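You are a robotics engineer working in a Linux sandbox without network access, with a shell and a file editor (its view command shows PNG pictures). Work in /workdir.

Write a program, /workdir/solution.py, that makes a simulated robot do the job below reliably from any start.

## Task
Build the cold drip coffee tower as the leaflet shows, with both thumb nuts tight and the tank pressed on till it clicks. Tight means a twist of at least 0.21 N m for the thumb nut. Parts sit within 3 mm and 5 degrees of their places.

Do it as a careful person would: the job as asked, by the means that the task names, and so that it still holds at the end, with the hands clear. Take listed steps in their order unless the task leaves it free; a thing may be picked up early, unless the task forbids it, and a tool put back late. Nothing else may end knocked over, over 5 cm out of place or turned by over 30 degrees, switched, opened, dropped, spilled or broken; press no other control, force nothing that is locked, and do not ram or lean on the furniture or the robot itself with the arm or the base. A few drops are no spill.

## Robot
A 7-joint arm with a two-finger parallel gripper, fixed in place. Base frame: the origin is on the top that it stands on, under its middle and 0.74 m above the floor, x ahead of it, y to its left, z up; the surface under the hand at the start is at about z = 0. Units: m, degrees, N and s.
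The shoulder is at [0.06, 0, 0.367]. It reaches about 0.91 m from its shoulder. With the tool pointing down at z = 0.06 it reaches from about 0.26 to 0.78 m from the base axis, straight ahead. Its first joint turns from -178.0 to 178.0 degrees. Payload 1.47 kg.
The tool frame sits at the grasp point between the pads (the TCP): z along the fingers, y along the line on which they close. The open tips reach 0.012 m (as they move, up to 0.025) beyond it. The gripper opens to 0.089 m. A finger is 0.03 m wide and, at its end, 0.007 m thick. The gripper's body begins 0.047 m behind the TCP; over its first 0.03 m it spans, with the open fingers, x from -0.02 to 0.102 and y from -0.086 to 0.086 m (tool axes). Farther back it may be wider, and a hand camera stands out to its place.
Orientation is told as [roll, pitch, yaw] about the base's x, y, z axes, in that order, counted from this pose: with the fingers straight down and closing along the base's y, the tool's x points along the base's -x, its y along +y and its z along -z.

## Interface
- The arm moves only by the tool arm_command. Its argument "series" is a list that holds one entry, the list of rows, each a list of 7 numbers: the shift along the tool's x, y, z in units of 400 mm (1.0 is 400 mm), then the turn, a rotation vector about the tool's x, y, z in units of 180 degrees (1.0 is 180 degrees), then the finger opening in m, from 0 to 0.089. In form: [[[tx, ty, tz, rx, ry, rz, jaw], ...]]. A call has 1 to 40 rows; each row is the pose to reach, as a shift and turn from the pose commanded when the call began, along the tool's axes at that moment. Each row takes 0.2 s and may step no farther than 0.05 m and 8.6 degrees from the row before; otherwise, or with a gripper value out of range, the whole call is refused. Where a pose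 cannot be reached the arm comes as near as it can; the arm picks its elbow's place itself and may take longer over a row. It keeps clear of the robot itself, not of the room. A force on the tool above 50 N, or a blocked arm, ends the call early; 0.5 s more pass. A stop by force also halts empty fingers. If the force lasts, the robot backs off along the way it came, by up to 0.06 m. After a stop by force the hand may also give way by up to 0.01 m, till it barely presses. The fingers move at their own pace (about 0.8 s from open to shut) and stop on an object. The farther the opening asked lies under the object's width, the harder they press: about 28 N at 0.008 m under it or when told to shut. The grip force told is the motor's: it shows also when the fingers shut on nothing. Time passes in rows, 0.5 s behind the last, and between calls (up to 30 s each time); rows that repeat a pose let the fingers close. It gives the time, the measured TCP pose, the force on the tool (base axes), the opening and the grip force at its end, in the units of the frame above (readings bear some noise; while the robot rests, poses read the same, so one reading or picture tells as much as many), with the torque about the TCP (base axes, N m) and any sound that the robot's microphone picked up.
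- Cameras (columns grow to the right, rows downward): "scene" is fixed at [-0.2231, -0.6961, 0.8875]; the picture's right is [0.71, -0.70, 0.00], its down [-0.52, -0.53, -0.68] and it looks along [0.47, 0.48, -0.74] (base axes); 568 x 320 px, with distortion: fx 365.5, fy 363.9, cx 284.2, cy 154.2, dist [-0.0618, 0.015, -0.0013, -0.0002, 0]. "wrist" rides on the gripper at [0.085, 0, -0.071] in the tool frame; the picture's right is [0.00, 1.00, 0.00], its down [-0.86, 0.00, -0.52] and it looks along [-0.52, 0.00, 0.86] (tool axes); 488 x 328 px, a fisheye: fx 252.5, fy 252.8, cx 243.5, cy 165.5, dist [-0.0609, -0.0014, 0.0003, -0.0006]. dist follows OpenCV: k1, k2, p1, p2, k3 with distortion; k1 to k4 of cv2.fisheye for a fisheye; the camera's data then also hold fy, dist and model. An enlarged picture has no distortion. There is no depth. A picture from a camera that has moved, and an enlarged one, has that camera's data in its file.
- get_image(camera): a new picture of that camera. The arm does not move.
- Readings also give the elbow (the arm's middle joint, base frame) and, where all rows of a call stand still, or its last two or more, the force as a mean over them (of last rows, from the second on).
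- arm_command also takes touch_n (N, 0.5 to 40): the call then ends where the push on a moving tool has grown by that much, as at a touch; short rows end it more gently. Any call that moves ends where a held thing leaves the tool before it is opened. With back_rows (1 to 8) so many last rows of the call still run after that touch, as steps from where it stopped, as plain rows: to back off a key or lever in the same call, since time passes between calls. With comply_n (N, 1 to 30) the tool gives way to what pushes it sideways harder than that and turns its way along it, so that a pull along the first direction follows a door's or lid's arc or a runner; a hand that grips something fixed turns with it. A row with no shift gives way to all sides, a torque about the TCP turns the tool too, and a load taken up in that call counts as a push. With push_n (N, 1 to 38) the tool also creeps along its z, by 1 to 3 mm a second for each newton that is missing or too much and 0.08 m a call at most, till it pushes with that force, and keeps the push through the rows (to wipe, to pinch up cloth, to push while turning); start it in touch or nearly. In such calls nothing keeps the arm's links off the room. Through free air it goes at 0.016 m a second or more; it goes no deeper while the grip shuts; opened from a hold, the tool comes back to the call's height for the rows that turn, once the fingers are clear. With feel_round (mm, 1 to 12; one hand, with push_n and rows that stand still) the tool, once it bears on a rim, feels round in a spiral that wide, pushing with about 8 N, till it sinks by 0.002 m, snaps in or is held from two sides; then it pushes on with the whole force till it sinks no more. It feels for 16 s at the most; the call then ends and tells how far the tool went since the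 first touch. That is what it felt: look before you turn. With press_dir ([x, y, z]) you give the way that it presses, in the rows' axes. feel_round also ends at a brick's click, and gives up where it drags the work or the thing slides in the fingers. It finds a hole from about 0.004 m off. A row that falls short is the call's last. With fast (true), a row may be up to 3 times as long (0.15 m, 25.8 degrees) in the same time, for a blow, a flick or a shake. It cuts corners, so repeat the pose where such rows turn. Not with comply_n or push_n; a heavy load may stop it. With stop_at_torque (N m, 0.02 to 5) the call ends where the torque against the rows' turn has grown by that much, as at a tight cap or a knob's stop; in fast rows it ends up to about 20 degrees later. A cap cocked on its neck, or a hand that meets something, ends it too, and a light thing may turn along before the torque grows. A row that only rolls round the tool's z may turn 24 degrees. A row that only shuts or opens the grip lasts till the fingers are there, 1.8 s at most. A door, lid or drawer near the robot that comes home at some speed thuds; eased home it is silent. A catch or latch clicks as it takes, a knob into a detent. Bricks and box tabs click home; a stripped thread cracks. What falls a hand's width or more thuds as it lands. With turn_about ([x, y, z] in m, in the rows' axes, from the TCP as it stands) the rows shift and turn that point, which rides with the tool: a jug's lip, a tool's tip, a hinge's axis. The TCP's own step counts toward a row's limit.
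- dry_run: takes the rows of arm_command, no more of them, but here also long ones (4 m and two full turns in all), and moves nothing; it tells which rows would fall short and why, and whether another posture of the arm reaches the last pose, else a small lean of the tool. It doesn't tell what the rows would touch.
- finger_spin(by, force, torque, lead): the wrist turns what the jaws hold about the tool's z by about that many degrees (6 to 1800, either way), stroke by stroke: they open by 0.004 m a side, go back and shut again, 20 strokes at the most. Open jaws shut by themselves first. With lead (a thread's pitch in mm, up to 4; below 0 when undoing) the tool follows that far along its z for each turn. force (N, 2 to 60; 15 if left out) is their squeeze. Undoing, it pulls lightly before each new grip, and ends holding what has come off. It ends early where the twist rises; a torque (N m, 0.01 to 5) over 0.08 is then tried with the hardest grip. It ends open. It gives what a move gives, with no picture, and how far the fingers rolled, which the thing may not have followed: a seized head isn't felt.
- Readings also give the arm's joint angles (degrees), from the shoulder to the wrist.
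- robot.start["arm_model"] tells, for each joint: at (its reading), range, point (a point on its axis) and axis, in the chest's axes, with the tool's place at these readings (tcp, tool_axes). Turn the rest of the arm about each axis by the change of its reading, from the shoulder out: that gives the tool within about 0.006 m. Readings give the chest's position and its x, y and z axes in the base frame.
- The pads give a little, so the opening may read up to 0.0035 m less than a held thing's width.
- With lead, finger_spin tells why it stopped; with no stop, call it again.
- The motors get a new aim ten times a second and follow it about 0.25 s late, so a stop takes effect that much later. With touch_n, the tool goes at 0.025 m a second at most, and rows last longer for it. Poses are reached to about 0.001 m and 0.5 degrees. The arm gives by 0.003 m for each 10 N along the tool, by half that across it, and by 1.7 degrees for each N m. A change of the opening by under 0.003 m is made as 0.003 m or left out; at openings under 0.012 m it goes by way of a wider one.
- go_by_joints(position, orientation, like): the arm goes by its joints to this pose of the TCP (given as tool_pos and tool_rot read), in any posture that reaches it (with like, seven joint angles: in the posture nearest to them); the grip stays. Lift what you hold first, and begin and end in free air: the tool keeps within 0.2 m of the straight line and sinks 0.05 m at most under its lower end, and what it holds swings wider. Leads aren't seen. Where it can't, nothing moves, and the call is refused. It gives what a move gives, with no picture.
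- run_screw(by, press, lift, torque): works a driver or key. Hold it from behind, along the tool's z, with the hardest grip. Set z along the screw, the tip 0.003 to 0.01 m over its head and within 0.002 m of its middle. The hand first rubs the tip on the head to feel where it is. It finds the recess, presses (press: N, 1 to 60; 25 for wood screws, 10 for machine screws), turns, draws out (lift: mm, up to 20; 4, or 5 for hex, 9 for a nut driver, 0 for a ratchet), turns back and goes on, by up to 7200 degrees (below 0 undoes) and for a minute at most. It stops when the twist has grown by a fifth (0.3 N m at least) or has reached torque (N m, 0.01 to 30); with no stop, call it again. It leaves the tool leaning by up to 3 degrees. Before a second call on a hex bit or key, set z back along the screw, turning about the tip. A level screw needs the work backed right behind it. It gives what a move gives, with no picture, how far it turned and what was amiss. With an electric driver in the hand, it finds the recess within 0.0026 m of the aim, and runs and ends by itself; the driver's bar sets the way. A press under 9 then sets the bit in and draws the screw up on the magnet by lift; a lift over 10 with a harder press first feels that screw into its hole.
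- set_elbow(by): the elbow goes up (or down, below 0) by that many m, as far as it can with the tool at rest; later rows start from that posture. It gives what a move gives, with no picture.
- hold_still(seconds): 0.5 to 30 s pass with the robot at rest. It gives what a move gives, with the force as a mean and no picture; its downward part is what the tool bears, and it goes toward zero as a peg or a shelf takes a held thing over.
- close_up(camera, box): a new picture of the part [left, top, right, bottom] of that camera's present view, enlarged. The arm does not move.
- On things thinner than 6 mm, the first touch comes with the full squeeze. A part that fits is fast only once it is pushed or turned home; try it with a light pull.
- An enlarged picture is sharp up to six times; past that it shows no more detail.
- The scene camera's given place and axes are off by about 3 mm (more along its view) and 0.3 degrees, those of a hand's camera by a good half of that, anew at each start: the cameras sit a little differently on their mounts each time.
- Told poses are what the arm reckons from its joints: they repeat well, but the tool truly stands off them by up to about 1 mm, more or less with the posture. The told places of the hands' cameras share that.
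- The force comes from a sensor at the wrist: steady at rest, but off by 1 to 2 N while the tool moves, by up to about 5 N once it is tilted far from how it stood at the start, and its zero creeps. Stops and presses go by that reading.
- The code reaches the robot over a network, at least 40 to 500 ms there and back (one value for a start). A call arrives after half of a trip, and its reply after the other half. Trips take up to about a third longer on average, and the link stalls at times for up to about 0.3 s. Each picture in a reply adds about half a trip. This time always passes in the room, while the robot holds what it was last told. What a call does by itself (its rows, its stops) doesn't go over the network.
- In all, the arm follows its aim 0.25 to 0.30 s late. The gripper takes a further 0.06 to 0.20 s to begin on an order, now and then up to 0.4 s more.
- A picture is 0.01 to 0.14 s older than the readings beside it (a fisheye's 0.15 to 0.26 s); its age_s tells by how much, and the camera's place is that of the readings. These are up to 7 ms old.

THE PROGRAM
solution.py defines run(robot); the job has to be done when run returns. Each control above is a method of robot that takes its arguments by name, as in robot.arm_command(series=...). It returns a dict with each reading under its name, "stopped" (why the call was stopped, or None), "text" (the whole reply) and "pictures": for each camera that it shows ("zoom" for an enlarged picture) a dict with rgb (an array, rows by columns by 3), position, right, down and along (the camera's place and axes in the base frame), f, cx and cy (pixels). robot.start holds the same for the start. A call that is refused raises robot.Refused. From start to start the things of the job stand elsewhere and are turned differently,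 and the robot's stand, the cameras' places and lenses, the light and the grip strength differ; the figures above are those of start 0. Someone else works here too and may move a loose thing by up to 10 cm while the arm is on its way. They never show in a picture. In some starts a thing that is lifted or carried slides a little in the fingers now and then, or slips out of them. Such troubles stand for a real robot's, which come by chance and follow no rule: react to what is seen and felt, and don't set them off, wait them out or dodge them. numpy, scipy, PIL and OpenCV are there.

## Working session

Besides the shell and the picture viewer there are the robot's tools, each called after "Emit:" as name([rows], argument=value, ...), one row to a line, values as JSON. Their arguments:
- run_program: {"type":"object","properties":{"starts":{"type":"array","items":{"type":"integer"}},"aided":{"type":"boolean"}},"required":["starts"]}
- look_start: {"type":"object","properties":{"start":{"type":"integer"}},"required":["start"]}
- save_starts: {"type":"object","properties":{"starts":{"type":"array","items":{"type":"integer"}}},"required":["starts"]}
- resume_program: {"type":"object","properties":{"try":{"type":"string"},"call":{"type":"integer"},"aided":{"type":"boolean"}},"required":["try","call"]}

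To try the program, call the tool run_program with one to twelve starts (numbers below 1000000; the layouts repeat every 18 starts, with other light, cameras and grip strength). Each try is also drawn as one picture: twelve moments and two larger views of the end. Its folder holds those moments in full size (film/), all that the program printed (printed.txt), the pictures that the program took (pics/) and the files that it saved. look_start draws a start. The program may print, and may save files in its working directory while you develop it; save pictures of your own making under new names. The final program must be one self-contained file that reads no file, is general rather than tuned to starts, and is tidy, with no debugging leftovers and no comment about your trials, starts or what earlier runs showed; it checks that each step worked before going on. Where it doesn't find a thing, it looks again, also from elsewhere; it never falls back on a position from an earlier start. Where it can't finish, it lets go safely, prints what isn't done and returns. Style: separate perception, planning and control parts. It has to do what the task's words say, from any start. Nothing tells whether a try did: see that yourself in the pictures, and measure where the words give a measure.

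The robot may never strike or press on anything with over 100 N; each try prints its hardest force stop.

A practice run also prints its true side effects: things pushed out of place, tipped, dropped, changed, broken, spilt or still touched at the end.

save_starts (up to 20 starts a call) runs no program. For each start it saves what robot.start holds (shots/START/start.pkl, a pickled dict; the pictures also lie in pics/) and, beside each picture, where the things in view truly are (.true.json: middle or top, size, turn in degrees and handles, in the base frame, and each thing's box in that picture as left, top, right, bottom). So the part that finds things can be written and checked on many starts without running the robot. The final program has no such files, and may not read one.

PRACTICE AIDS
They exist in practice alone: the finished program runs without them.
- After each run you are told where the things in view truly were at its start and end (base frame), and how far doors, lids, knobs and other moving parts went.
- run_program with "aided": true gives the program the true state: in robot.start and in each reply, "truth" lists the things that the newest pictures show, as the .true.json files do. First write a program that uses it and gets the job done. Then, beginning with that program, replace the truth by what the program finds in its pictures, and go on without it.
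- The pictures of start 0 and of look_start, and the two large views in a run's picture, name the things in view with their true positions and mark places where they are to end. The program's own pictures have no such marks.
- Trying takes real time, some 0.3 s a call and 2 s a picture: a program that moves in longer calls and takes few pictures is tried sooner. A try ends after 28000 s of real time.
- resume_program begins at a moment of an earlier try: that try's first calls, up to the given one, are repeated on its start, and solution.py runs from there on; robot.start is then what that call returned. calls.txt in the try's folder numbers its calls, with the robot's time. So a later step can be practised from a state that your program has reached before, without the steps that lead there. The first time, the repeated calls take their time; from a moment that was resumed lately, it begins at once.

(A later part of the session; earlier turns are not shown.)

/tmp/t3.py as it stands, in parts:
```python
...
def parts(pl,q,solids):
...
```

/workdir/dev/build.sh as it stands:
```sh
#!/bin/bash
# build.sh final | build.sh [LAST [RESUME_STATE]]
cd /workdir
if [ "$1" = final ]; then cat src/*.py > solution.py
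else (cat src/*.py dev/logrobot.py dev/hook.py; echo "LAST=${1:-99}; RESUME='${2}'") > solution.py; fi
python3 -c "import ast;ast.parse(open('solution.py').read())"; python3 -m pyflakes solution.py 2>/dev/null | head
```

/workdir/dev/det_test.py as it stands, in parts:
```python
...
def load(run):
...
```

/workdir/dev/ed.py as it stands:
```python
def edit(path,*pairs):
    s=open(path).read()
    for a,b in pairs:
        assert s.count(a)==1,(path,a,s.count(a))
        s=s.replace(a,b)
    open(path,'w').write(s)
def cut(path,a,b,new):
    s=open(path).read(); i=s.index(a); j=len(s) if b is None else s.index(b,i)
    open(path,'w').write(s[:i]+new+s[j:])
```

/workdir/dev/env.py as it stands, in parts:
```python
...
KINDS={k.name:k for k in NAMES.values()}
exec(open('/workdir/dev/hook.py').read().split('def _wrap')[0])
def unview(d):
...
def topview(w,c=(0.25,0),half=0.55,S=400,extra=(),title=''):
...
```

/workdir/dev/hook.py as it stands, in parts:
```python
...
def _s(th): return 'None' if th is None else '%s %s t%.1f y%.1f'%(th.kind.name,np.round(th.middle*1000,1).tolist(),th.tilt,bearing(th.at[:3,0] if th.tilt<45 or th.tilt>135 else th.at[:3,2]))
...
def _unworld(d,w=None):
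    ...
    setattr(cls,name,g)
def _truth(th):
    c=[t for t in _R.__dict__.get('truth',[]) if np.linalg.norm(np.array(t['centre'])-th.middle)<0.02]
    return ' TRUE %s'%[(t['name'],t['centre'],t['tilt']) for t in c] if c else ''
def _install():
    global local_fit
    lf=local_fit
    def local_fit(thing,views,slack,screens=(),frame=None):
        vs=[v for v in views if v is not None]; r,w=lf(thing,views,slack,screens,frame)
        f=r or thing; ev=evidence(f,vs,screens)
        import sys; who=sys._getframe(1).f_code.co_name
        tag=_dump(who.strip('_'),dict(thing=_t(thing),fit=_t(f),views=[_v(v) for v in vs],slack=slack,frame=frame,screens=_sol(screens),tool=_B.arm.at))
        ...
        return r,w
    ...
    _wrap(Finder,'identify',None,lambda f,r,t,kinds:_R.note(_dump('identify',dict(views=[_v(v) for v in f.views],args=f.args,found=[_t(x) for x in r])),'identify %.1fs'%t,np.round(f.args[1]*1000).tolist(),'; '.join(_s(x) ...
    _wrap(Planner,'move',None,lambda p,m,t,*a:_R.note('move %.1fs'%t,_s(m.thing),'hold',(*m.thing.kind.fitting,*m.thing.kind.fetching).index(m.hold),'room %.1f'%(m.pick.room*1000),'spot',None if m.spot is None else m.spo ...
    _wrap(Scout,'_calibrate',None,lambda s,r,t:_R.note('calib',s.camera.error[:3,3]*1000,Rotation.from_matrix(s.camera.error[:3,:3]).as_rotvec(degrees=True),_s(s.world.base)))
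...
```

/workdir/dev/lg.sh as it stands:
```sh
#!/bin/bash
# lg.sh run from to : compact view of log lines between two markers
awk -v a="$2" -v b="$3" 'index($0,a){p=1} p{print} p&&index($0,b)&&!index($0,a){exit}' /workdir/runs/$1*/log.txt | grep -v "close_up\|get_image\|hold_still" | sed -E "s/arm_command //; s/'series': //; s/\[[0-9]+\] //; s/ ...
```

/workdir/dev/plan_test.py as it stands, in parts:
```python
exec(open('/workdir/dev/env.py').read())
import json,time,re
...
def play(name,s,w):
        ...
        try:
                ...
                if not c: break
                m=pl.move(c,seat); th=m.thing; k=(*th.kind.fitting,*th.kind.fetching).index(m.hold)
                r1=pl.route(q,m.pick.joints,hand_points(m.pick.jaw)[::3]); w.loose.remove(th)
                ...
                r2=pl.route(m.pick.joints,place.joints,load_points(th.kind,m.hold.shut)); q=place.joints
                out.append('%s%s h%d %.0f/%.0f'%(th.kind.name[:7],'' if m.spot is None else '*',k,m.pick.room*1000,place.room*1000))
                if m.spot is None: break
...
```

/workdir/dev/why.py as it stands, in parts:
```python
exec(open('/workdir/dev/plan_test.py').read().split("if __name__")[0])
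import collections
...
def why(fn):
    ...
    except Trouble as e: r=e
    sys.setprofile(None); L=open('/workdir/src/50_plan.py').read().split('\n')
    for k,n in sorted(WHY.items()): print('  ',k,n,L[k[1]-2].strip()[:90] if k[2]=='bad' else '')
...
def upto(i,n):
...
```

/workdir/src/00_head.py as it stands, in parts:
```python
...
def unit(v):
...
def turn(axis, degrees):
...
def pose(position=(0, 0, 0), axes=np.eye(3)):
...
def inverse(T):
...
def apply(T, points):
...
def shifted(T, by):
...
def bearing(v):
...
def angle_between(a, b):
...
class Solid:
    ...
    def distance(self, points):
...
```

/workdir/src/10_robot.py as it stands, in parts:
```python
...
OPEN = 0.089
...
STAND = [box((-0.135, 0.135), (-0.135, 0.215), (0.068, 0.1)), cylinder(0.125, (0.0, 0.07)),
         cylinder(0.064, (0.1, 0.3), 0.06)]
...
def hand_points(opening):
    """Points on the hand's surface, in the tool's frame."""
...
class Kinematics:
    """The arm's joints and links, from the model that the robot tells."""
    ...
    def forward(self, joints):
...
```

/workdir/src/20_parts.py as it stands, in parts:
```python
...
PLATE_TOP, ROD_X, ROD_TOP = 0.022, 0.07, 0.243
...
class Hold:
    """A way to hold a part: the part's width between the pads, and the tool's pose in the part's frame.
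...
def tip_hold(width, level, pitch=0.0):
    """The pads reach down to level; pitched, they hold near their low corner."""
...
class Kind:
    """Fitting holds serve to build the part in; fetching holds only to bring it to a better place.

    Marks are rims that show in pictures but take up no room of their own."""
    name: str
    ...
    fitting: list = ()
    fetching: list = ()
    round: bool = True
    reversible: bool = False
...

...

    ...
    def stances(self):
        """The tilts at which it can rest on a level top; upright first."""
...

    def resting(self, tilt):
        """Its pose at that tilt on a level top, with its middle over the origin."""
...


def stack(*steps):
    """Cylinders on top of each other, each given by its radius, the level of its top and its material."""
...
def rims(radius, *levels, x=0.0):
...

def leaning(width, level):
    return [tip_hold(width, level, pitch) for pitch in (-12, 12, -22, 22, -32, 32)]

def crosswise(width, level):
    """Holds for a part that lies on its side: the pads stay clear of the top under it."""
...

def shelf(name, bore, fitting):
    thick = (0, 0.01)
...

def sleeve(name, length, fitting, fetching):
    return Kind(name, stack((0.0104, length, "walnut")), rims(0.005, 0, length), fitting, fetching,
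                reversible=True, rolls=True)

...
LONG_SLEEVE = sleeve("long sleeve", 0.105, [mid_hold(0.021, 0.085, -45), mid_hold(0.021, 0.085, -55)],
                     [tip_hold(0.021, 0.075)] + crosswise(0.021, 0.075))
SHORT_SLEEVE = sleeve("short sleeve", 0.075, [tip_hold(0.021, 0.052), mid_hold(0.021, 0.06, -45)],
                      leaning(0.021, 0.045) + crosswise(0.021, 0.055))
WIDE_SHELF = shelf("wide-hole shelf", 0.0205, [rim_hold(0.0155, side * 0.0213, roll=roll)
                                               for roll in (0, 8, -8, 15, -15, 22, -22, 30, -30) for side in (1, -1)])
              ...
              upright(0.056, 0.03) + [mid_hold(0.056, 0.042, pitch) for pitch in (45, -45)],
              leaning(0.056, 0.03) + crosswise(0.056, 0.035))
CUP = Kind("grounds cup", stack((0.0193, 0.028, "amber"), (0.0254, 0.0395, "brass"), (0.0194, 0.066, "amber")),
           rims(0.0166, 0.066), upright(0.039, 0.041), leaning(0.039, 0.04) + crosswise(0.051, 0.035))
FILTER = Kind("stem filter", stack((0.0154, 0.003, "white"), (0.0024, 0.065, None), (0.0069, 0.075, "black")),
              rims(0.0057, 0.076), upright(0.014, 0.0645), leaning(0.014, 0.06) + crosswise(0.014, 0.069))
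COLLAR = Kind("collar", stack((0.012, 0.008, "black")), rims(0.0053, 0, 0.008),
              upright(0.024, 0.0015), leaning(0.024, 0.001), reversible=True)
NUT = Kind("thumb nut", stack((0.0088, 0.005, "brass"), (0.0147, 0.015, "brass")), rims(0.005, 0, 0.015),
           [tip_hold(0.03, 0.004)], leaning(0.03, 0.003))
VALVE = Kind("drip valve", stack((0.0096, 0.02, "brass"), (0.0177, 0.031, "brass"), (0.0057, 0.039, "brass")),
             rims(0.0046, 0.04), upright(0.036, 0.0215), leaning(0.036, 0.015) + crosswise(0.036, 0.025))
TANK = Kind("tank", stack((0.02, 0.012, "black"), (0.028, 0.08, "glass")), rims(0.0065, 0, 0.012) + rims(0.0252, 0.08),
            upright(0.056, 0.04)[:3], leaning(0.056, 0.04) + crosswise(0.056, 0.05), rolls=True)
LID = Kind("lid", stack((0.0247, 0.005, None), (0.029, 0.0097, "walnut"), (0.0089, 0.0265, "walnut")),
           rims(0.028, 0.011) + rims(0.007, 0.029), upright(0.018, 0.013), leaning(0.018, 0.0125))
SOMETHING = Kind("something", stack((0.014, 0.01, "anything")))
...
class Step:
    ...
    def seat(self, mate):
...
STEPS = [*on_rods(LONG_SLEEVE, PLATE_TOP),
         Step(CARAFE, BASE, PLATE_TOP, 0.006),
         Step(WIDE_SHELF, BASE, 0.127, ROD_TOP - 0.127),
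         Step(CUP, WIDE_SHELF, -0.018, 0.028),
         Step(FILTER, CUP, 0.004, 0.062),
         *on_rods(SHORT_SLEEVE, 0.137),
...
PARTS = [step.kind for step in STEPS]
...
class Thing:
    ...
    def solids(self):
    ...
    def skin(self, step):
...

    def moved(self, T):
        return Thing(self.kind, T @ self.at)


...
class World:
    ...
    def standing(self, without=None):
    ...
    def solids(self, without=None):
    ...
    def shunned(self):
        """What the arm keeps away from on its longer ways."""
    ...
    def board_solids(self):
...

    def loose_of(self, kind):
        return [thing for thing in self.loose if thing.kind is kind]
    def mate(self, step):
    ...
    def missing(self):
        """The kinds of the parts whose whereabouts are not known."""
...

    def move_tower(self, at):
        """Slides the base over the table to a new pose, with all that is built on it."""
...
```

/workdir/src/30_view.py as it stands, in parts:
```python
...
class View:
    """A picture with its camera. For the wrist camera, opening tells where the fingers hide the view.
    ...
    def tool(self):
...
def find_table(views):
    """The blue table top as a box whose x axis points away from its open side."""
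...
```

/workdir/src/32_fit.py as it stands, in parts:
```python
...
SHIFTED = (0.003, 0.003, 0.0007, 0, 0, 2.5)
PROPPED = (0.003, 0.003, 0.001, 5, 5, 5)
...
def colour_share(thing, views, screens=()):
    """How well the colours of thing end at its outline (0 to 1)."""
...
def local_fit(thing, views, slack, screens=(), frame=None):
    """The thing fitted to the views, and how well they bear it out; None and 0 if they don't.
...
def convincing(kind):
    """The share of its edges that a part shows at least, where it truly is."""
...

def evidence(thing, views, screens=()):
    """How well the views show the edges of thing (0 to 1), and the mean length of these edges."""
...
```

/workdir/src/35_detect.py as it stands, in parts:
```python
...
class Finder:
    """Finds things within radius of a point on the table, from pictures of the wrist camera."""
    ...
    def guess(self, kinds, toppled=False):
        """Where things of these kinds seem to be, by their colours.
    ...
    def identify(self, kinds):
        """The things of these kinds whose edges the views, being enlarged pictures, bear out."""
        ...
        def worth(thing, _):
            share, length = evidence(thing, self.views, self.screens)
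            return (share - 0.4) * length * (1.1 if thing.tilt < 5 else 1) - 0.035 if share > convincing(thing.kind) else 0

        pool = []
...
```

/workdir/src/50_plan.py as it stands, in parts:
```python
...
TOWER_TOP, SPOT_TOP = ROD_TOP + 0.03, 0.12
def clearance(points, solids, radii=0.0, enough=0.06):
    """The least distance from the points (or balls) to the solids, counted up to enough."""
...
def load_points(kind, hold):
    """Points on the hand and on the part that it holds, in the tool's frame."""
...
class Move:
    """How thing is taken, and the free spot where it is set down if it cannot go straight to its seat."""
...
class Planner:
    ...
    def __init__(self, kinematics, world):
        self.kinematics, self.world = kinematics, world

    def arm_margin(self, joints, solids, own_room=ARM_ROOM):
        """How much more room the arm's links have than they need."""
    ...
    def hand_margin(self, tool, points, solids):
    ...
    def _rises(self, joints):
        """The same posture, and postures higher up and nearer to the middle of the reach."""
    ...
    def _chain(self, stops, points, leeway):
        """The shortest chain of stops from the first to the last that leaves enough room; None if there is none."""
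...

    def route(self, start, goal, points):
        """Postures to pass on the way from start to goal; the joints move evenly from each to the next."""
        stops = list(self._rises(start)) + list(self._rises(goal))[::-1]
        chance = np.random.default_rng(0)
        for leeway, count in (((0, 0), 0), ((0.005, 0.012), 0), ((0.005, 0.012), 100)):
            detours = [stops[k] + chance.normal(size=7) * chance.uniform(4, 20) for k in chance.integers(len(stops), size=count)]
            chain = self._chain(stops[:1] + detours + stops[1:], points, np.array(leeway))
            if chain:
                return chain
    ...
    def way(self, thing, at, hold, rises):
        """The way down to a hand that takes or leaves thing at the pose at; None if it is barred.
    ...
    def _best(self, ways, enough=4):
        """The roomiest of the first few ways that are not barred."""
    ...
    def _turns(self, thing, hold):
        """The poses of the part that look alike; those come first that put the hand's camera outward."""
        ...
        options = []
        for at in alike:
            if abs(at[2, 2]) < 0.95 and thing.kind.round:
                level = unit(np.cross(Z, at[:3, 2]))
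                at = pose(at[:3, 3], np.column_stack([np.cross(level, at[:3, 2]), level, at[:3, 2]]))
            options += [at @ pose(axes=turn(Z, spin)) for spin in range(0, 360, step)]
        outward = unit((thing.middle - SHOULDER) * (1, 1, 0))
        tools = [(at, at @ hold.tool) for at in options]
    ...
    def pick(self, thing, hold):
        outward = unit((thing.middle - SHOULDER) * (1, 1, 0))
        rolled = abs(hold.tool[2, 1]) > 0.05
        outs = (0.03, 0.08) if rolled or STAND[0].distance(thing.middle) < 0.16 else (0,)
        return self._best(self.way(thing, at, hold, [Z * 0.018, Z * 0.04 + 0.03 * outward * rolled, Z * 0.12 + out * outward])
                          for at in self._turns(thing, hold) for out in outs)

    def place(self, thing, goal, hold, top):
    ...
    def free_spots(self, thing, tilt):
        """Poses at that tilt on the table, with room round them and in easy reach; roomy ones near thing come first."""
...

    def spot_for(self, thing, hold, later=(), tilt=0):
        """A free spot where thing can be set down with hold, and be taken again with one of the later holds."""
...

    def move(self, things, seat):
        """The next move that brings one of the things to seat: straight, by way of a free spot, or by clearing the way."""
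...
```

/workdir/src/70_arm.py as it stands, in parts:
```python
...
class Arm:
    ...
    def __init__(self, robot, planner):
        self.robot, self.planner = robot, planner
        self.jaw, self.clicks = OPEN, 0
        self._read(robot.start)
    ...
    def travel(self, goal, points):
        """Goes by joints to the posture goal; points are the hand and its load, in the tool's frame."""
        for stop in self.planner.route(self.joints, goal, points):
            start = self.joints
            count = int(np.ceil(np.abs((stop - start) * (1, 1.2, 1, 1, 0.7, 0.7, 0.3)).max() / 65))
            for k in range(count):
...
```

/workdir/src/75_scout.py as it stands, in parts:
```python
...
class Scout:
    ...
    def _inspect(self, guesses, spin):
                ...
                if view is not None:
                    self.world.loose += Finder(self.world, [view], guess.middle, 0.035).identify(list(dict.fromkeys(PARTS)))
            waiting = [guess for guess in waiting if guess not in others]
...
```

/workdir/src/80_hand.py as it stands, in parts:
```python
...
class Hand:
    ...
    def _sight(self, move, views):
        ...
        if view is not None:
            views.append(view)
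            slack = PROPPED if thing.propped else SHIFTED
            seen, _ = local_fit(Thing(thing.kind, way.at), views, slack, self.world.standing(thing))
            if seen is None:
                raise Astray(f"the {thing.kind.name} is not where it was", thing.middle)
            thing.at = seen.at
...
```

```bash
cd /workdir && export OMP_NUM_THREADS=1 OPENBLAS_NUM_THREADS=1 && cat > /tmp/e3.py <<'EOF'
import sys; sys.path.insert(0,'/workdir/dev')
from ed import edit,cut
P='src/20_parts.py'
cut(P,'def leaning(width, level):','def shelf(','')
edit(P,('''    """Fitting holds serve to build the part in; fetching holds only to bring it to a better place.

    Marks are rims''','''    """Fitting holds serve to build the part in. At its waists (a width and a level each) it can be taken however it lies.

    Marks are rims'''),('    fetching: list = ()\n','    waists: list = ()\n'),
('''def sleeve(name, length, fitting, fetching):
    return Kind(name, stack((0.0104, length, "walnut")), rims(0.005, 0, length), fitting, fetching,
                reversible=True, rolls=True)''','''def sleeve(name, length, fitting):
    return Kind(name, stack((0.0104, length, "walnut")), rims(0.005, 0, length), fitting,
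                [(0.021, length - 0.024), (0.021, length - 0.01)], reversible=True, rolls=True)'''),
(''',
                     [tip_hold(0.021, 0.075)] + crosswise(0.021, 0.075))''',')'),
(''',
                      leaning(0.021, 0.045) + crosswise(0.021, 0.055))''',')'),
(''',
              leaning(0.056, 0.03) + crosswise(0.056, 0.035))''',', [(0.056, 0.04), (0.056, 0.02)])'),
('leaning(0.039, 0.04) + crosswise(0.051, 0.035)','[(0.051, 0.034)]'),
('leaning(0.014, 0.06) + crosswise(0.014, 0.069)','[(0.014, 0.07)]'),
('leaning(0.024, 0.001)','[(0.024, 0.004)]'),('leaning(0.03, 0.003)','[(0.03, 0.01)]'),
('leaning(0.036, 0.015) + crosswise(0.036, 0.025)','[(0.036, 0.0255)]'),
('leaning(0.056, 0.04) + crosswise(0.056, 0.05)','[(0.056, 0.05), (0.056, 0.025)]'),
('leaning(0.018, 0.0125)','[(0.058, 0.0075)]'),
('''    def resting(self, tilt):''','''    def stages(self, tilt):
        """The tilts at which it may be let go on its way from that tilt to standing upright, the best first."""
        tilt = min(tilt, 180 - tilt) if self.reversible else tilt
        falls_upright = self.height < 1.1 * self.radius and tilt > 60
        return [0] + [35] * int(falls_upright) + sorted(stance for stance in self.stances[1:] if stance < tilt + 10)

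    def resting(self, tilt):'''),
('''    def moved(self, T):
        return Thing(self.kind, T @ self.at)
''','''    def levelled(self):
        """A round part that lies or leans, turned about its own axis till its y axis is level."""
        axis = self.at[:3, 2]
        if abs(axis[2]) > 0.95 or not self.kind.round:
            return self
        level = unit(np.cross(Z, axis))
        return Thing(self.kind, pose(self.at[:3, 3], np.column_stack([np.cross(level, axis), level, axis])))

    def fetching_holds(self, leans):
        """Holds that keep the pads over the ground that it rests on: across a waist, or end to end."""
        kind, at, floor = self.kind, self.levelled().at, self.skin(0.004)[:, 2].min()
        yaws = (-90, 90) if abs(at[2, 2]) <= 0.95 else (-90,)
        grips = [(*waist, yaw) for waist in kind.waists for yaw in yaws]
        if abs(self.tilt - 90) < 8 and kind.height < OPEN - 0.008:
            grips += [(kind.height, kind.height / 2, yaw) for yaw in (0, 180)]
        holds = []
        for lean, (width, level, yaw) in itertools.product(leans, grips):
            point = apply(at, Z * level)
            over = pose(point * (1, 1, 0), turn(Z, bearing(at[:3, 1]) + yaw))
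            holds.append(Hold(width, inverse(at) @ over @ tip_hold(width, max(floor + 0.0015, point[2] - 0.018), lean).tool))
        return holds
'''),
('''    def move_tower(self, at):''','''    def admit(self, things):
        """Enters things as loose, as far as parts of their kinds are missing."""
        for thing in things:
            if thing.kind in self.missing():
                self.loose.append(thing)

    def move_tower(self, at):'''))
P='src/50_plan.py'
edit(P,('''        for at in alike:
            if abs(at[2, 2]) < 0.95 and thing.kind.round:
                level = unit(np.cross(Z, at[:3, 2]))
                at = pose(at[:3, 3], np.column_stack([np.cross(level, at[:3, 2]), level, at[:3, 2]]))
            options += [at @ pose(axes=turn(Z, spin)) for spin in range(0, 360, step)]
''','''        for at in alike:
            at = Thing(thing.kind, at).levelled().at
            options += [at @ pose(axes=turn(Z, spin)) for spin in range(0, 360, step)]
'''),('''    def route(self, start, goal, points):
        """Postures to pass on the way from start to goal; the joints move evenly from each to the next."""
        stops = list(self._rises(start)) + list(self._rises(goal))[::-1]
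''','''    def route(self, start, goal, points, trail=()):
        """Postures to pass on the way from start to goal; the joints move evenly from each to the next.

        The trail holds postures that the arm has come through."""
        stops = [*self._rises(start), *trail, *list(self._rises(goal))[::-1]]
'''),('''        rolled = abs(hold.tool[2, 1]) > 0.05
        outs = (0.03, 0.08) if rolled or STAND[0].distance(thing.middle) < 0.16 else (0,)
        return self._best(self.way(thing, at, hold, [Z * 0.018, Z * 0.04 + 0.03 * outward * rolled, Z * 0.12 + out * outward])
                          for at in self._turns(thing, hold) for out in outs)
''','''        rolled = 0.05 < abs(hold.tool[2, 1]) < 0.9
        outs = (0.03, 0.08) if rolled or STAND[0].distance(thing.middle) < 0.16 else (0,)
        ends = [[Z * 0.04 + 0.03 * outward * rolled, Z * 0.12 + out * outward] for out in outs]
        if self.world.in_tower(thing):
            ends = [[Z * 0.04, Z * max(0.07, TOWER_TOP - thing.skin(0.02)[:, 2].min())]]
        return self._best(self.way(thing, at, hold, [Z * 0.018, *end]) for at in self._turns(thing, hold) for end in ends)
'''))
cut(P,'    def spot_for(','    def move(self','''    def _drop(self, kind, hold, tilt):
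        """How far over the table a part has to be let go at that tilt, for the hand to stay clear of the table."""
        poses = self._turns(Thing(kind, kind.resting(tilt)), hold)[:None if tilt else 1]
        return max(0.0, 0.001 - max((apply(at @ hold.tool, hand_points(hold.width))[:, 2].min() for at in poses), default=-1))

    def spot_for(self, thing, hold, later=(), tilt=0):
        """A free spot where thing can be let go with hold, and be taken again with one of the later holds."""
        drop = self._drop(thing.kind, hold, tilt)
        for spot in self.free_spots(thing, tilt):
            if self.place(thing, shifted(spot, Z * drop), hold, SPOT_TOP):
                at, thing.at = thing.at, spot
                good = not later or any(self.pick(thing, other) for other in later)
                thing.at = at
                if good:
                    return shifted(spot, Z * drop)
        return None

    def _aside(self, thing, later=()):
        """A move that stands thing up on a free spot, or failing that, leaves it where that is easier."""
        kind = thing.kind
        for tilt in kind.stages(thing.tilt):
            if tilt:
                later = Thing(kind, kind.resting(tilt)).fetching_holds((45, -45) if tilt in kind.stances else ())
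            leans = sorted((0, 15, -15, 30, -30, 45, -45, 58, -58),
                           key=lambda lean: abs(abs(lean) - min(45, abs(min(thing.tilt, 110) - tilt) / 2)))
            drops = {hold: self._drop(kind, hold.shut, tilt) for hold in (*kind.fitting, *thing.fetching_holds(leans))}
            most = 0.025 if tilt or kind.height < 2.3 * kind.radius else 0.004
            for hold in sorted((hold for hold in drops if drops[hold] < most), key=lambda hold: drops[hold] // 0.004):
                pick = self.pick(thing, hold)
                spot = pick and self.spot_for(thing, hold.shut, later, tilt)
                if spot is not None:
                    return Move(thing, hold, pick, spot)
        return None

''')
edit('src/20_parts.py',('''    def loose_of(self, kind):''','''    def in_tower(self, thing):
        """Whether thing sits on one of the rods, or in the middle between them."""
        place = apply(inverse(self.base.at), thing.middle)
        return min(np.hypot(place[0] - x, place[1]) for x in (-ROD_X, 0, ROD_X)) < 0.015

    def loose_of(self, kind):'''))
edit('src/70_arm.py',('self.jaw, self.clicks = OPEN, 0','self.jaw, self.clicks, self.trail = OPEN, 0, []'),
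('''self.planner.route(self.joints, goal, points):
            start = self.joints
''','''self.planner.route(self.joints, goal, points, self.trail):
            start = self.joints
            self.trail = [start] + self.trail[:3]
'''))
edit('src/75_scout.py',('self.world.loose += Finder(self.world, [view], guess.middle, 0.035).identify(list(dict.fromkeys(PARTS)))','self.world.admit(Finder(self.world, [view], guess.middle, 0.035).identify(list(dict.fromkeys(PARTS))))'))
edit('src/35_detect.py',('''            return (share - 0.4) * length * (1.1 if thing.tilt < 5 else 1) - 0.035 if share > convincing(thing.kind) else 0
''','''            if min(share, share + 0.5 * colour_share(thing, self.views, self.screens) - 0.35) < convincing(thing.kind):
                return 0
            return (share - 0.4) * length * (1.1 if thing.tilt < 5 else 1) - 0.035
'''))
edit('src/80_hand.py',('''            views.append(view)
            slack = PROPPED if thing.propped else SHIFTED
            seen, _ = local_fit(Thing(thing.kind, way.at), views, slack, self.world.standing(thing))
            if seen is None:
''','''            slack, screens = PROPPED if thing.propped else SHIFTED, self.world.standing(thing)
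            views.append(view)
            seen, _ = local_fit(Thing(thing.kind, way.at), views, slack, screens)
            if len(views) > 1 and (seen is None or not borne_out(seen, [view], screens)):
                seen, _ = local_fit(Thing(thing.kind, way.at), [view], slack, screens)
            if seen is None:
'''))
edit('src/32_fit.py',('''def evidence(thing''','''def borne_out(thing, views, screens=()):
    return evidence(thing, views, screens)[0] > convincing(thing.kind) - 0.05


def evidence(thing'''))
edit('dev/hook.py',("(*m.thing.kind.fitting,*m.thing.kind.fetching).index(m.hold)","_hs(m)"),("def _truth(th):","def _hs(m): return str(m.thing.kind.fitting.index(m.hold)) if m.hold in m.thing.kind.fitting else 'F%.0f/%.0f'%(m.hold.width*1e3,angle_between(m.pick.poses[-1][:3,2],-Z))\ndef _truth(th):"),("None if m.spot is None else m.spot[:2,3]","None if m.spot is None else _s(Thing(m.thing.kind,m.spot))"))
edit('dev/env.py',(".split('def _wrap')[0])",".split('def _wrap')[0]); exec('def _hs'+open('/workdir/dev/hook.py').read().split('def _hs')[1].split('\\n')[0])"))
edit('dev/plan_test.py',("k=(*th.kind.fitting,*th.kind.fetching).index(m.hold)","k=_hs(m)"),("h%d %.0f","h%s %.0f"))
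EOF
python3 /tmp/e3.py; grep -n "\.moved(" src/*.py | grep -v "s\.moved\|mark.moved\|wall.moved\|peg.moved"; cat > /tmp/t8.py <<'EOF'
exec(open('/workdir/dev/why.py').read())
# every kind in every stance at a few places
def job(a):
    i,n,tilt,seed=a; w,pl=upto(i,n); step=STEPS[n]; kind=step.kind; rng=np.random.default_rng(seed); t0=time.time()
    old=w.loose_of(kind); 
    for t in old: w.loose.remove(t)
    for _ in range(200):
        p=(old[0].middle if old else np.array([0.3,-0.3,0]))*(1,1,0)+np.r_[rng.normal(size=2)*0.05,0]
        th=Thing(kind,pose(p,turn(Z,rng.uniform(0,360)))@kind.resting(tilt))
        if clearance(th.skin(0.01),w.solids()+w.board_solids()+STAND)>0.003: break
    w.loose.append(th); out=[]
    for k in range(5):
        try: m=pl.move(w.loose_of(kind),step.seat(w.mate(step)))
        except Trouble as e: out.append('!!! '+str(e)); break
        if m.spot is None: out.append('ok'); break
        T=Thing(m.thing.kind,m.spot); drop=T.skin(0.003)[:,2].min()
        out.append('%s%s->t%.0f d%.0f'%('' if m.thing.kind is kind else m.thing.kind.name,_hs(m),T.tilt,drop*1e3))
        w.loose.remove(m.thing); w.loose.append(Thing(m.thing.kind,shifted(m.spot,-Z*drop) if round(T.tilt)!=35 else pose(m.spot[:3,3]*(1,1,0))))
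    print(i,kind.name,tilt,'%.0fs'%(time.time()-t0),' '.join(out),flush=True)
jobs=[(i,n,t,i) for n in (0,2,4,5,6,9,11,13,14,15) for t in STEPS[n].kind.stances[1:] for i in eval(sys.argv[1])]
from multiprocessing import Pool
with Pool(2) as p: p.map(job,jobs,1)
EOF
time python3 /tmp/t8.py "(0,3)"
```

```text
3 long sleeve 90 1s F21/45->t0 d0 ok
0 long sleeve 90 3s F21/30->t0 d0 ok
0 carafe 180 22s F56/30->t90 d0 ok
3 carafe 180 21s F56/30->t90 d0 ok
0 carafe 90 9s ok
3 carafe 90 13s F56/47->t0 d0 ok
0 grounds cup 180 4s F51/30->t78 d1 ok
3 grounds cup 180 3s F51/30->t78 d1 ok
0 grounds cup 78 3s F51/33->t0 d0 ok
3 grounds cup 78 4s F51/21->t0 d0 ok
3 stem filter 97 1s F14/30->t0 d0 ok
0 stem filter 97 6s F14/0->t97 d0 F14/0->t97 d0 F14/0->t97 d0 F14/0->t97 d0 F14/0->t97 d0
0 short sleeve 90 1s F21/45->t0 d0 ok
0 collar 90 1s F24/58->t0 d9 ok
3 collar 90 2s F24/45->t0 d13 ok
0 thumb nut 90 3s F30/15->t0 d24 ok
3 short sleeve 90 9s !!! the hand cannot get at the short sleeve
3 thumb nut 90 3s F30/0->t35 d24 ok
0 thumb nut 180 2s F30/45->t90 d2 F30/30->t0 d10 ok
0 drip valve 68 1s ok
3 thumb nut 180 3s F30/45->t90 d2 F30/15->t35 d7 ok
3 drip valve 68 4s !!! the hand cannot get at the drip valve
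0 drip valve 146 5s F36/15->t68 d3 F36/0->t0 d0 ok
0 tank 90 1s F56/33->t0 d0 ok
3 tank 90 1s F56/30->t0 d0 ok
0 tank 180 1s F56/30->t90 d0 F56/45->t0 d0 ok
3 drip valve 146 6s F36/23->t146 d0 F36/0->t68 d19 F36/0->t0 d0 ok
3 tank 180 1s F56/30->t90 d0 F56/47->t0 d0 ok
0 lid 180 1s F58/15->t140 d0 F58/15->t140 d0 F58/45->t35 d0 ok
0 lid 140 0s F58/45->t35 d0 ok
3 lid 180 2s F58/15->t140 d0 F58/15->t140 d0 F58/15->t140 d0 F58/15->t140 d0 F58/15->t140 d0
3 lid 140 2s F58/15->t140 d0 F58/15->t140 d0 F58/15->t140 d0 F58/15->t140 d0 F58/15->t140 d0
real	1m15.364s
user	2m24.573s
sys	0m0.580s
```

```bash
cd /workdir && export OMP_NUM_THREADS=1 OPENBLAS_NUM_THREADS=1 && cat > /tmp/e4.py <<'EOF'
import sys; sys.path.insert(0,'/workdir/dev')
from ed import edit,cut
P='src/50_plan.py'
cut(P,'    def _aside(','    def move(self','''    def _turning_holds(self, thing, tilt):
        """The holds with which thing could be let go at that tilt without falling far, the best first."""
        kind, half_turn = thing.kind, min(45, abs(min(thing.tilt, 110) - tilt) / 2)
        leans = sorted((0, 15, -15, 30, -30, 45, -45, 58, -58), key=lambda lean: abs(abs(lean) - half_turn))
        drops = {hold: self._drop(kind, hold.shut, tilt) for hold in (*kind.fitting, *thing.fetching_holds(leans))}
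        most = 0.025 if tilt or kind.height < 2.3 * kind.radius else 0.004
        return sorted((hold for hold in drops if drops[hold] < most), key=lambda hold: drops[hold] // 0.004)

    def _aside(self, thing, later=()):
        """A move that stands thing up on a free spot, or failing that, leaves it where that is easier."""
        kind, stages = thing.kind, thing.kind.stages(thing.tilt)
        for count, tilt in enumerate(stages):
            if tilt:
                lying = Thing(kind, kind.resting(tilt))
                later = [hold for better in stages[:count] if tilt in kind.stances for hold in self._turning_holds(lying, better)]
            for hold in self._turning_holds(thing, tilt):
                pick = self.pick(thing, hold)
                spot = pick and self.spot_for(thing, hold.shut, later, tilt)
                if spot is not None:
                    return Move(thing, hold, pick, spot)
        return None

''')
EOF
python3 /tmp/e4.py; time python3 /tmp/t8.py "(0,3,7)" | sort -k2 | grep -v "s F[0-9/]*->t0 d[0-9]* ok\|s ok"
```

```text
3 carafe 180 21s F56/30->t90 d0 ok
0 carafe 180 22s F56/30->t90 d0 ok
7 carafe 180 24s F56/30->t90 d0 ok
7 carafe 90 38s drip valve0->t0 d0 !!! the hand cannot get at the carafe
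7 drip valve 146 3s F36/15->t68 d3 F36/30->t0 d0 ok
0 drip valve 146 5s F36/15->t68 d3 F36/0->t0 d0 ok
3 drip valve 146 6s F36/23->t146 d0 F36/0->t68 d19 F36/0->t0 d0 ok
3 drip valve 68 4s !!! the hand cannot get at the drip valve
3 grounds cup 180 3s F51/30->t78 d1 ok
0 grounds cup 180 4s F51/30->t78 d1 ok
7 grounds cup 180 6s F51/30->t78 d1 ok
0 lid 140 0s F58/45->t35 d0 ok
7 lid 140 1s F58/0->t140 d0 F58/45->t35 d0 ok
3 lid 140 1s F58/15->t140 d0 F58/30->t35 d12 ok
3 lid 180 1s F58/15->t140 d0 F58/30->t35 d12 ok
0 lid 180 1s F58/15->t140 d0 F58/45->t35 d0 ok
7 lid 180 3s F58/15->t140 d0 F58/15->t140 d0 F58/45->t35 d0 ok
3 short sleeve 90 8s !!! the hand cannot get at the short sleeve
0 stem filter 97 2s F14/0->t97 d-0 F14/30->t0 d0 ok
7 stem filter 97 5s F76/15->t97 d-0 F14/30->t0 d0 ok
0 tank 180 1s F56/30->t90 d0 F56/45->t0 d0 ok
3 tank 180 1s F56/30->t90 d0 F56/47->t0 d0 ok
7 tank 180 7s F56/30->t90 d0 F56/30->t0 d0 ok
0 thumb nut 180 2s F30/45->t90 d2 F30/30->t0 d10 ok
7 thumb nut 180 3s F30/45->t90 d2 F30/15->t35 d6 ok
3 thumb nut 180 3s F30/45->t90 d2 F30/15->t35 d7 ok
7 thumb nut 90 1s F30/15->t35 d6 ok
3 thumb nut 90 2s F30/0->t35 d24 ok
real	2m0.448s
user	3m57.091s
sys	0m0.666s
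```

```bash
cd /workdir && export OMP_NUM_THREADS=1 OPENBLAS_NUM_THREADS=1 && timeout 570 python3 dev/plan_test.py runs/017_start74/end.pkl runs/017_start83/state02.pkl runs/017_start89/state02.pkl 1 15 17 16 0 2 3 4 | cut -c1-420
```

```text
runs/017_start74/end.pkl 16s short s* hF21/30 6/42 | tank* hF56/47 28/60
runs/017_start83/state02.pkl 35s carafe h5 34/8 | grounds h1 27/16 | tank* hF56/47 60/41
runs/017_start89/state02.pkl 38s carafe h5 20/8 | grounds h1 46/16 | tank* hF56/33 60/60
1 46s wide-ho h3 9/7 | grounds h1 16/16 | thumb n* hF30/58 12/60 | tank* hF56/47 60/60 | lid h1 60/60
15 71s carafe* h1 9/60 | wide-ho h3 10/7 | short s h1 7/7 | collar* hF24/58 7/22
17 86s carafe* hF56/45 9/40 | carafe h5 36/9 | grounds h1 43/16 | stem fi h1 12/16 | !!! thumb nut: there is no free way for the arm | tank* hF56/47 60/60
16 57s carafe* h1 21/60 | short s* hF21/45 40/54 | collar h3 46/7 | thumb n* hF30/30 60/60 | thumb n* hF30/15 60/58 | drip va h1 15/27
0 28s wide-ho h7 10/7 | thumb n* hF30/15 7/47 | tank* hF56/30 35/60
3 31s wide-ho h15 6/7 | tank* hF56/0 37/60 | tank* hF56/47 59/60
2 53s carafe* h3 7/26 | grounds h1 11/13 | short s* hF21/45 44/60 | tank* hF56/21 30/26
4 31s long sl h0 5/7 | wide-ho h7 10/7 | collar h1 13/8 | drip va h1 60/27 | lid h3 3/60
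```

```bash
cd /workdir && export OMP_NUM_THREADS=1 OPENBLAS_NUM_THREADS=1 && cat > /tmp/t9.py <<'EOF'
exec(open('/workdir/dev/why.py').read())
exec('def parts'+open('/tmp/t3.py').read().split('def parts')[1].split('for r,f')[0])
for i,n in ((1,11),(15,9)):
    w,pl=upto(i,n); print(i,[_s(t) for t in w.loose_of(STEPS[n].kind)])
    cv2.imwrite(f'/tmp/tv{i}.png',topview(w,c=(0.2,0.05),half=0.6,S=400,title=str(i)))
d=pickle.load(open('runs/017_start89/state02.pkl','rb'))
w,pl=upto(17,11); q=None
for n in (11,12):
    step=STEPS[n]; seat=step.seat(w.mate(step)); m=pl.move(w.loose_of(NUT),seat); w.loose.remove(m.thing)
    place=pl.place(m.thing,seat,m.hold,TOWER_TOP); print(_s(m.thing),m.pick.joints.round(),place.joints.round(),parts(pl,place.joints,w.shunned()))
    for a,b in ((q,m.pick.joints),(m.pick.joints,place.joints)):
        if a is None: continue
        try: print([x.round() for x in pl.route(a,b,load_points(NUT,m.hold))])
        except Trouble as e:
            print(e)
            for x in pl._rises(place.joints): print(x.round(),parts(pl,x,w.shunned()))
    q=place.joints; w.built.append(Thing(NUT,seat))
cv2.imwrite('dev/v.png',np.hstack([cv2.imread('/tmp/tv1.png'),cv2.imread('/tmp/tv15.png')]))
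EOF
python3 /tmp/t9.py
```

```text
1 ['thumb nut [418.0, -319.0, 7.5] t0.0 y-134.0', 'thumb nut [370.0, 102.0, 17.5] t0.0 y132.0']
15 ['collar [233.0, 377.0, 4.0] t0.0 y-32.0', 'collar [424.0, -104.0, 4.0] t0.0 y-129.0']
thumb nut [377.0, -156.0, 17.5] t0.0 y117.0 [-26.  -3.   0. 153.  -0.  30.   7.] [-94. -84.  34. 163.  34.  98. -25.] lim J4 17 pole 60 stand 60 fold 44 room 60
[array([-113.,  -51.,   46.,  126.,   34.,   94.,  -18.]), array([-94., -84.,  34., 163.,  34.,  98., -25.])]
thumb nut [306.0, -297.0, 7.5] t0.0 y177.0 [ -1.   0. -47. 157.  27.   9. 139.] [-67. -26.   0. 143.  -2.  78.  -7.] lim J4 37 pole 50 stand 60 fold 151 room 60
there is no free way for the arm
[-67. -26.   0. 143.  -2.  78.  -7.] lim J4 37 pole 50 stand 60 fold 151 room 60
[-67. -28.   0. 126.  -2.  97.  -8.] lim J4 53 pole 40 stand 60 fold 190 room 60
[-67. -16.  -0. 116.  -2.  95.  -8.] lim J4 63 pole 60 stand 60 fold 211 room 60
[-67. -13.   0.  97.  -2. 111.  -8.] lim J4 59 pole 60 stand 60 fold 247 room 60
[-67.   0.   0. 102.   0.  78.  -7.] lim J4 64 pole 60 stand 60 fold 238 room 60
[-92.   0.   0. 102.   0.  78.  -7.] lim J4 64 pole 60 stand 60 fold 238 room 60
[-42.   0.   0. 102.   0.  78.  -7.] lim J4 64 pole 60 stand 60 fold 238 room 60
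[array([-60., -12.,  -4., 136.,   6.,  92., -24.]), array([-67., -26.,   0., 143.,  -2.,  78.,  -7.])]
```

View /workdir/dev/v.png

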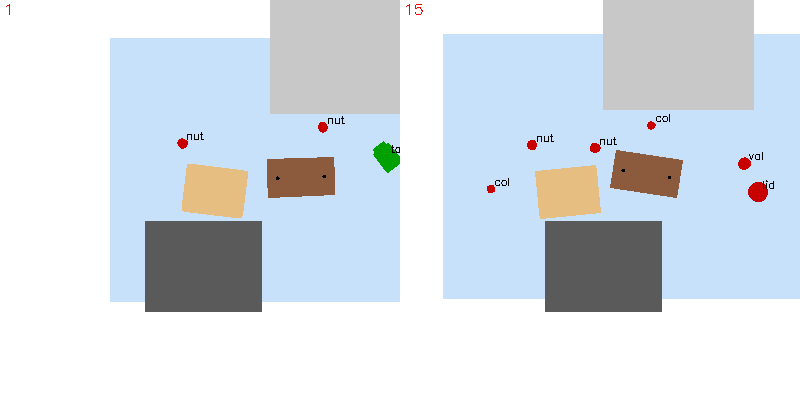

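```bash
cd /workdir && export OMP_NUM_THREADS=1 OPENBLAS_NUM_THREADS=1 && python3 - <<'EOF'
import sys; sys.path.insert(0,'/workdir/dev')
from ed import edit,cut
P='src/50_plan.py'
cut(P,'        chance = np.random.default_rng(0)\n        for leeway','            if chain:','''        for leeway, count in (((0, 0), 0), ((0.005, 0.012), 0), ((0.005, 0.012), 100), ((0.008, 0.012), 250)):
            detours = [stops[k] + self.chance.normal(size=7) * self.chance.uniform(4, 20)
                       for k in self.chance.integers(len(stops), size=count)]
            chain = self._chain(stops[:1] + detours + stops[1:], points, np.array(leeway))
''')
edit(P,('self.kinematics, self.world = kinematics, world','self.kinematics, self.world, self.chance = kinematics, world, np.random.default_rng(0)'))
EOF
cat > /tmp/t10.py <<'EOF'
exec(open('/workdir/dev/why.py').read())
w,pl=upto(17,11); a=np.array([-94., -84.,  34., 163.,  34.,  98., -25.]); b=np.array([ -1.,   0., -47., 157.,  27.,   9., 139.])
def tr(a,b,trail=()):
    t=time.time()
    try: r=[x.round().tolist() for x in pl.route(a,b,hand_points(0.048)[::3],trail)]
    except Trouble as e: r=e
    print('%.0fs'%(time.time()-t),r)
for k in range(3): tr(a,b)
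tr(a,b,[np.array([-113.,  -51.,   46.,  126.,   34.,   94.,  -18.])])
d=pickle.load(open('runs/017_start88/end.pkl','rb')); w=_unworld(d['world']); pl=Planner(Kinematics(d['start']),w)
a=np.array([-109.6,-37.5,-2.6,141.1,-1.6,76.4,51.7]); b=np.array([-20,0,0,110,0,70,0.])
for k in range(2): tr(a,b)
EOF
python3 /tmp/t10.py; dev/lg.sh 017_start88 "1 " END 200 | head -14 | cut -c1-200; grep go_by runs/017_start88/log.txt | sed -E "s/.*'like': (\[[^]]*\]).*/\1/" | head -8
```

```text
24s [[-89.0, -11.0, 35.0, 93.0, -4.0, 71.0, -17.0], [-7.0, -38.0, -19.0, 159.0, 24.0, 44.0, 157.0], [-1.0, 0.0, -47.0, 157.0, 27.0, 9.0, 139.0]]
9s [[-113.0, -52.0, 46.0, 126.0, 34.0, 94.0, -18.0], [-50.0, -23.0, 10.0, 128.0, -12.0, 106.0, -45.0], [11.0, -11.0, -49.0, 157.0, 31.0, 25.0, 139.0], [-1.0, 0.0, -47.0, 157.0, 27.0, 9.0, 139.0]]
6s [[-96.0, -34.0, 62.0, 142.0, 32.0, 124.0, 3.0], [-1.0, 0.0, -47.0, 157.0, 27.0, 9.0, 139.0]]
8s [[-116.0, -35.0, 47.0, 137.0, 48.0, 119.0, -20.0], [-1.0, 0.0, -47.0, 157.0, 27.0, 9.0, 139.0]]
3s there is no free way for the arm
3s there is no free way for the arm
1 {'3 rows->[0,0,-104.1,0,0,0,89]'} 1.4 [0.225,0.3922,0.3599] [0.1,0,0.1] [-0.2,0.3,-0.2] [-0.04,-0.03,0] 0.0888 0.0 
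2 go_by_joints {} 9.7 [0.1171,0.3536,0.5643] [26.2,14.8,9.6] [0.1,-0.2,0.6] [0,0,-0.02] 0.0888 0.0 
3 go_by_joints {} 12.0 [0.362,0.1222,0.5504] [4.4,9.5,-110.9] [-0.1,-0.3,0.3] [0.02,0,-0.01] 0.0888 0.0 
4 go_by_joints {} 14.3 [0.288,-0.1888,0.562] [14.3,6.6,127.8] [-0.1,0.1,-0.5] [-0.02,0,0] 0.0888 0.0 
5 go_by_joints {} 16.6 [0.0053,-0.2652,0.6017] [7.6,34.4,4.4] [0.2,-0.3,0.2] [0.03,0,-0.02] 0.0888 0.1 
6 go_by_joints {} 18.3 [-0.0537,-0.2671,0.4199] [0.1,-0.1,17.1] [-0.1,-0.2,0] [0.04,-0.01,0.01] 0.0888 0.2 
7 go_by_joints {} 19.4 [-0.0531,-0.267,0.379] [0.1,-0.1,17.1] [0.1,0,-0.2] [0,0.01,0.01] 0.0888 0.2 
# !! travel Trouble there is no free way for the arm
# !! travel Trouble there is no free way for the arm
# !! travel Trouble there is no free way for the arm
# !! travel Trouble there is no free way for the arm
# !! travel Trouble there is no free way for the arm
# !! travel Trouble there is no free way for the arm
# !! travel Trouble there is no free way for the arm
[76.607, -33.527, -8.005, 116.182, 20.778, 81.251, -117.183]
[15.486, -32.586, 2.093, 112.133, 5.573, 91.022, -50.781]
[-44.627, -31.371, 11.485, 107.767, -10.054, 100.944, 15.938]
[-104.741, -30.157, 20.878, 103.4, -25.681, 110.865, 82.657]
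[-113.064, -37.135, -0.0, 134.272, 0.008, 82.863, 50.143]
[-113.063, -37.489, 0.0, 141.186, 0.008, 76.303, 50.143]
[-113.063, -37.489, 0.0, 141.186, 0.008, 76.303, 50.143]
```

```bash
cd /workdir && export OMP_NUM_THREADS=1 OPENBLAS_NUM_THREADS=1 && cat > /tmp/t11.py <<'EOF'
exec(open('/workdir/dev/why.py').read())
exec('def parts'+open('/tmp/t3.py').read().split('def parts')[1].split('for r,f')[0])
d=pickle.load(open('runs/017_start88/end.pkl','rb')); w=_unworld(d['world']); pl=Planner(Kinematics(d['start']),w)
P=d['start']['pictures']; print(w.table.at[:3,3],bearing(w.table.at[:3,0]),w.table.half)
a=np.array([-109.6,-37.5,-2.6,141.1,-1.6,76.4,51.7]); b=np.array([-20,0,0,110,0,70,0.]); pts=hand_points(OPEN)[::3]
for k in range(2):
    for x in list(pl._rises(a))+[b]: print(x.round(),parts(pl,x,w.shunned()),'%.0f %.0f'%(1e3*pl.arm_margin(x,w.shunned()),1e3*pl.hand_margin(pl.kinematics.forward(x),pts,w.shunned())))
    w.table=find_table([View(P['scene']),View(P['wrist'],OPEN)]); print(w.table.at[:3,3],bearing(w.table.at[:3,0]))
try: print(pl.route(a,b,pts))
except Trouble as e: print(e)
EOF
python3 /tmp/t11.py
```

```text
[ 0.3    0.215 -0.02 ] -1.4033418597069752e-14 (0.38999998569488525, 0.5950000286102295, 0.02)
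[-110.  -38.   -3.  141.   -2.   76.   52.] lim J4 38 pole 17 stand 60 fold 158 room 27 -5 2
[-110.  -37.   -2.  134.   -1.   83.   52.] lim J4 45 pole 16 stand 60 fold 175 room 27 -6 2
[-109.  -29.   -3.  129.   -1.   80.   51.] lim J4 51 pole 14 stand 60 fold 188 room 27 -8 -35
[-109.  -25.   -3.  109.   -1.   96.   51.] lim J1 62 pole 17 stand 60 fold 228 room 27 -5 -35
[-112.    0.    0.  102.    0.   78.   52.] lim J1 59 pole 60 stand 60 fold 238 room -110 -132 -176
[-137.    0.    0.  102.    0.   78.   52.] lim J1 34 pole 56 stand 60 fold 238 room 8 -14 -61
[-87.   0.   0. 102.   0.  78.  52.] lim J4 64 pole 60 stand 60 fold 238 room -145 -167 -208
[-20.   0.   0. 110.   0.  70.   0.] lim J4 70 pole 60 stand 60 fold 224 room 27 5 32
[ 0.3   0.21 -0.02] 0.0
[-110.  -38.   -3.  141.   -2.   76.   52.] lim J4 38 pole 17 stand 60 fold 158 room 27 -5 12
[-110.  -37.   -2.  134.   -1.   83.   52.] lim J4 45 pole 16 stand 60 fold 175 room 27 -6 12
[-109.  -29.   -3.  129.   -1.   80.   51.] lim J4 51 pole 14 stand 60 fold 188 room 27 -8 -25
[-109.  -25.   -3.  109.   -1.   96.   51.] lim J1 62 pole 17 stand 60 fold 228 room 27 -5 -25
[-112.    0.    0.  102.    0.   78.   52.] lim J1 59 pole 60 stand 60 fold 238 room -100 -122 -166
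[-137.    0.    0.  102.    0.   78.   52.] lim J1 34 pole 56 stand 60 fold 238 room 18 -4 -51
[-87.   0.   0. 102.   0.  78.  52.] lim J4 64 pole 60 stand 60 fold 238 room -135 -157 -198
[-20.   0.   0. 110.   0.  70.   0.] lim J4 70 pole 60 stand 60 fold 224 room 27 5 32
[ 0.3   0.21 -0.02] 0.0
there is no free way for the arm
```

```bash
cd /workdir && export OMP_NUM_THREADS=1 OPENBLAS_NUM_THREADS=1 && grep go_by runs/017_start88/log.txt | sed -E "s/.*(\[[^]]*\]) *$/\1/" | sed -n 4,6p; cat >> /tmp/t11.py <<'EOF'
trail=[np.array(eval(re.findall(r'\[[^\]]*\]',l)[-1])) for l in open('runs/017_start88/log.txt') if 'go_by_joints' in l][:6]
print('---')
try: print(pl.route(a,b,pts,[trail[4],trail[3]]))
except Trouble as e: print(e)
EOF
python3 /tmp/t11.py | sed -n '/---/,$p'
```

```text
[-102.1, -29.7, 19.4, 103.3, -26.6, 111.4, 83.8]
[-110.1, -37.1, -2.1, 134.1, -1.3, 83.0, 51.3]
[-109.6, -37.5, -2.6, 141.1, -1.6, 76.5, 51.7]
---
[array([-120.5829,  -35.5228,   11.6102,  113.8933,   -0.7207,  102.1154,   62.2337]), array([-90.3505, -30.6505,  27.3087,  87.0922, -22.8487, 123.6951,  85.3063]), array([-30.1097,   4.8322,  17.306 , 107.6173,  -1.0715,  79.4901, -12.1758]), array([-20.,   0.,   0., 110.,   0.,  70.,   0.])]
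```

```bash
cd /workdir && grep "=== STEP 12" runs/017_start72/log.txt; dev/build.sh 99 /workdir/runs/017_start72/state12.pkl
```

```text
# === STEP 12 thumb nut call 587
```

Emit:
resume_program(try="017_start72", call=587, aided=true)

```text
start 72: the program ran to its end; ended at 1330 s after 61 calls; force stops 0; side effects: drip nut1 is still touched; picture: runs/019_start72/film.png
truly, at the start (base frame, m): drip tower base middle [0.288, -0.136, 0.122], turned 6.0 degrees; long sleeve middle [0.433, 0.217, 0.063], turned -90.0 degrees; short sleeve middle [0.226, 0.234, 0.038], turned 131.0 degrees; rod collar middle [0.31, 0.28, 0.004], turned 12.0 degrees; long sleeve middle [0.433, 0.147, 0.063], turned -90.0 degrees; short sleeve middle [0.326, 0.072, 0.038], turned -84.0 degrees; rod collar middle [0.39, 0.209, 0.014], turned 26.0 degrees; wide hole shelf middle [0.174, 0.05, 0.025], turned -96.0 degrees; small hole shelf middle [0.261, 0.041, 0.025], turned -96.0 degrees; small carafe middle [0.261, -0.36, 0.037], turned 158.0 degrees; grounds cup middle [0.306, -0.65, 0.033], turned -175.0 degrees; stem filter middle [0.263, -0.515, 0.038], turned 104.0 degrees; drip valve middle [0.155, -0.29, 0.02], turned -180.0 degrees; tank lid middle [0.106, -0.38, 0.015], turned 102.0 degrees; thumb nut middle [0.523, 0.137, 0.008], turned -123.0 degrees; thumb nut middle [0.344, -0.026, 0.009], turned -122.0 degrees
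truly, at the end (base frame, m): drip tower base middle [0.288, -0.136, 0.122], turned 6.0 degrees; long sleeve middle [0.358, -0.128, 0.075], turned 179.0 degrees; short sleeve middle [0.358, -0.128, 0.175], turned 30.0 degrees; rod collar middle [0.219, -0.144, 0.226], turned -44.0 degrees; long sleeve middle [0.219, -0.143, 0.074], turned -95.0 degrees; short sleeve middle [0.218, -0.144, 0.174], turned -169.0 degrees; rod collar middle [0.358, -0.128, 0.226], turned -43.0 degrees; wide hole shelf middle [0.289, -0.136, 0.132], turned -174.0 degrees; small hole shelf middle [0.288, -0.136, 0.217], turned -174.0 degrees; small carafe middle [0.29, -0.136, 0.063], turned -167.0 degrees; grounds cup middle [0.289, -0.136, 0.142], turned -129.0 degrees; stem filter middle [0.29, -0.137, 0.151], turned 154.0 degrees; drip valve middle [0.155, -0.29, 0.02], turned -180.0 degrees; tank lid middle [0.106, -0.38, 0.015], turned 102.0 degrees; thumb nut middle [0.218, -0.143, 0.237], turned 141.0 degrees; thumb nut middle [0.358, -0.128, 0.245], turned 6.0 degrees
~~~~~~^^^^^^
  File "solution.py", line 2180, in _attempt
    self._finish(step, self.fitter.build_in(step), step.proud)
                       ~~~~~~~~~~~~~~~~~~~~^^^^^^
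  File "solution.py", line 2078, in build_in
    if self._insert(step, tool) and (step.kind is not TANK or self._press(clicks)):
       ~~~~~~~~~~~~^^^^^^^^^^^^
  File "solution.py", line 2289, in g
    try: r=fn(self,*a,**k)
           ~~^^^^^^^^^^^^^
  File "solution.py", line 2050, in _insert
    for touch in (6, 10) * deep:
                 ~~~~~~~~^~~~~~
TypeError: can't multiply sequence by non-int of type 'numpy.bool'
```

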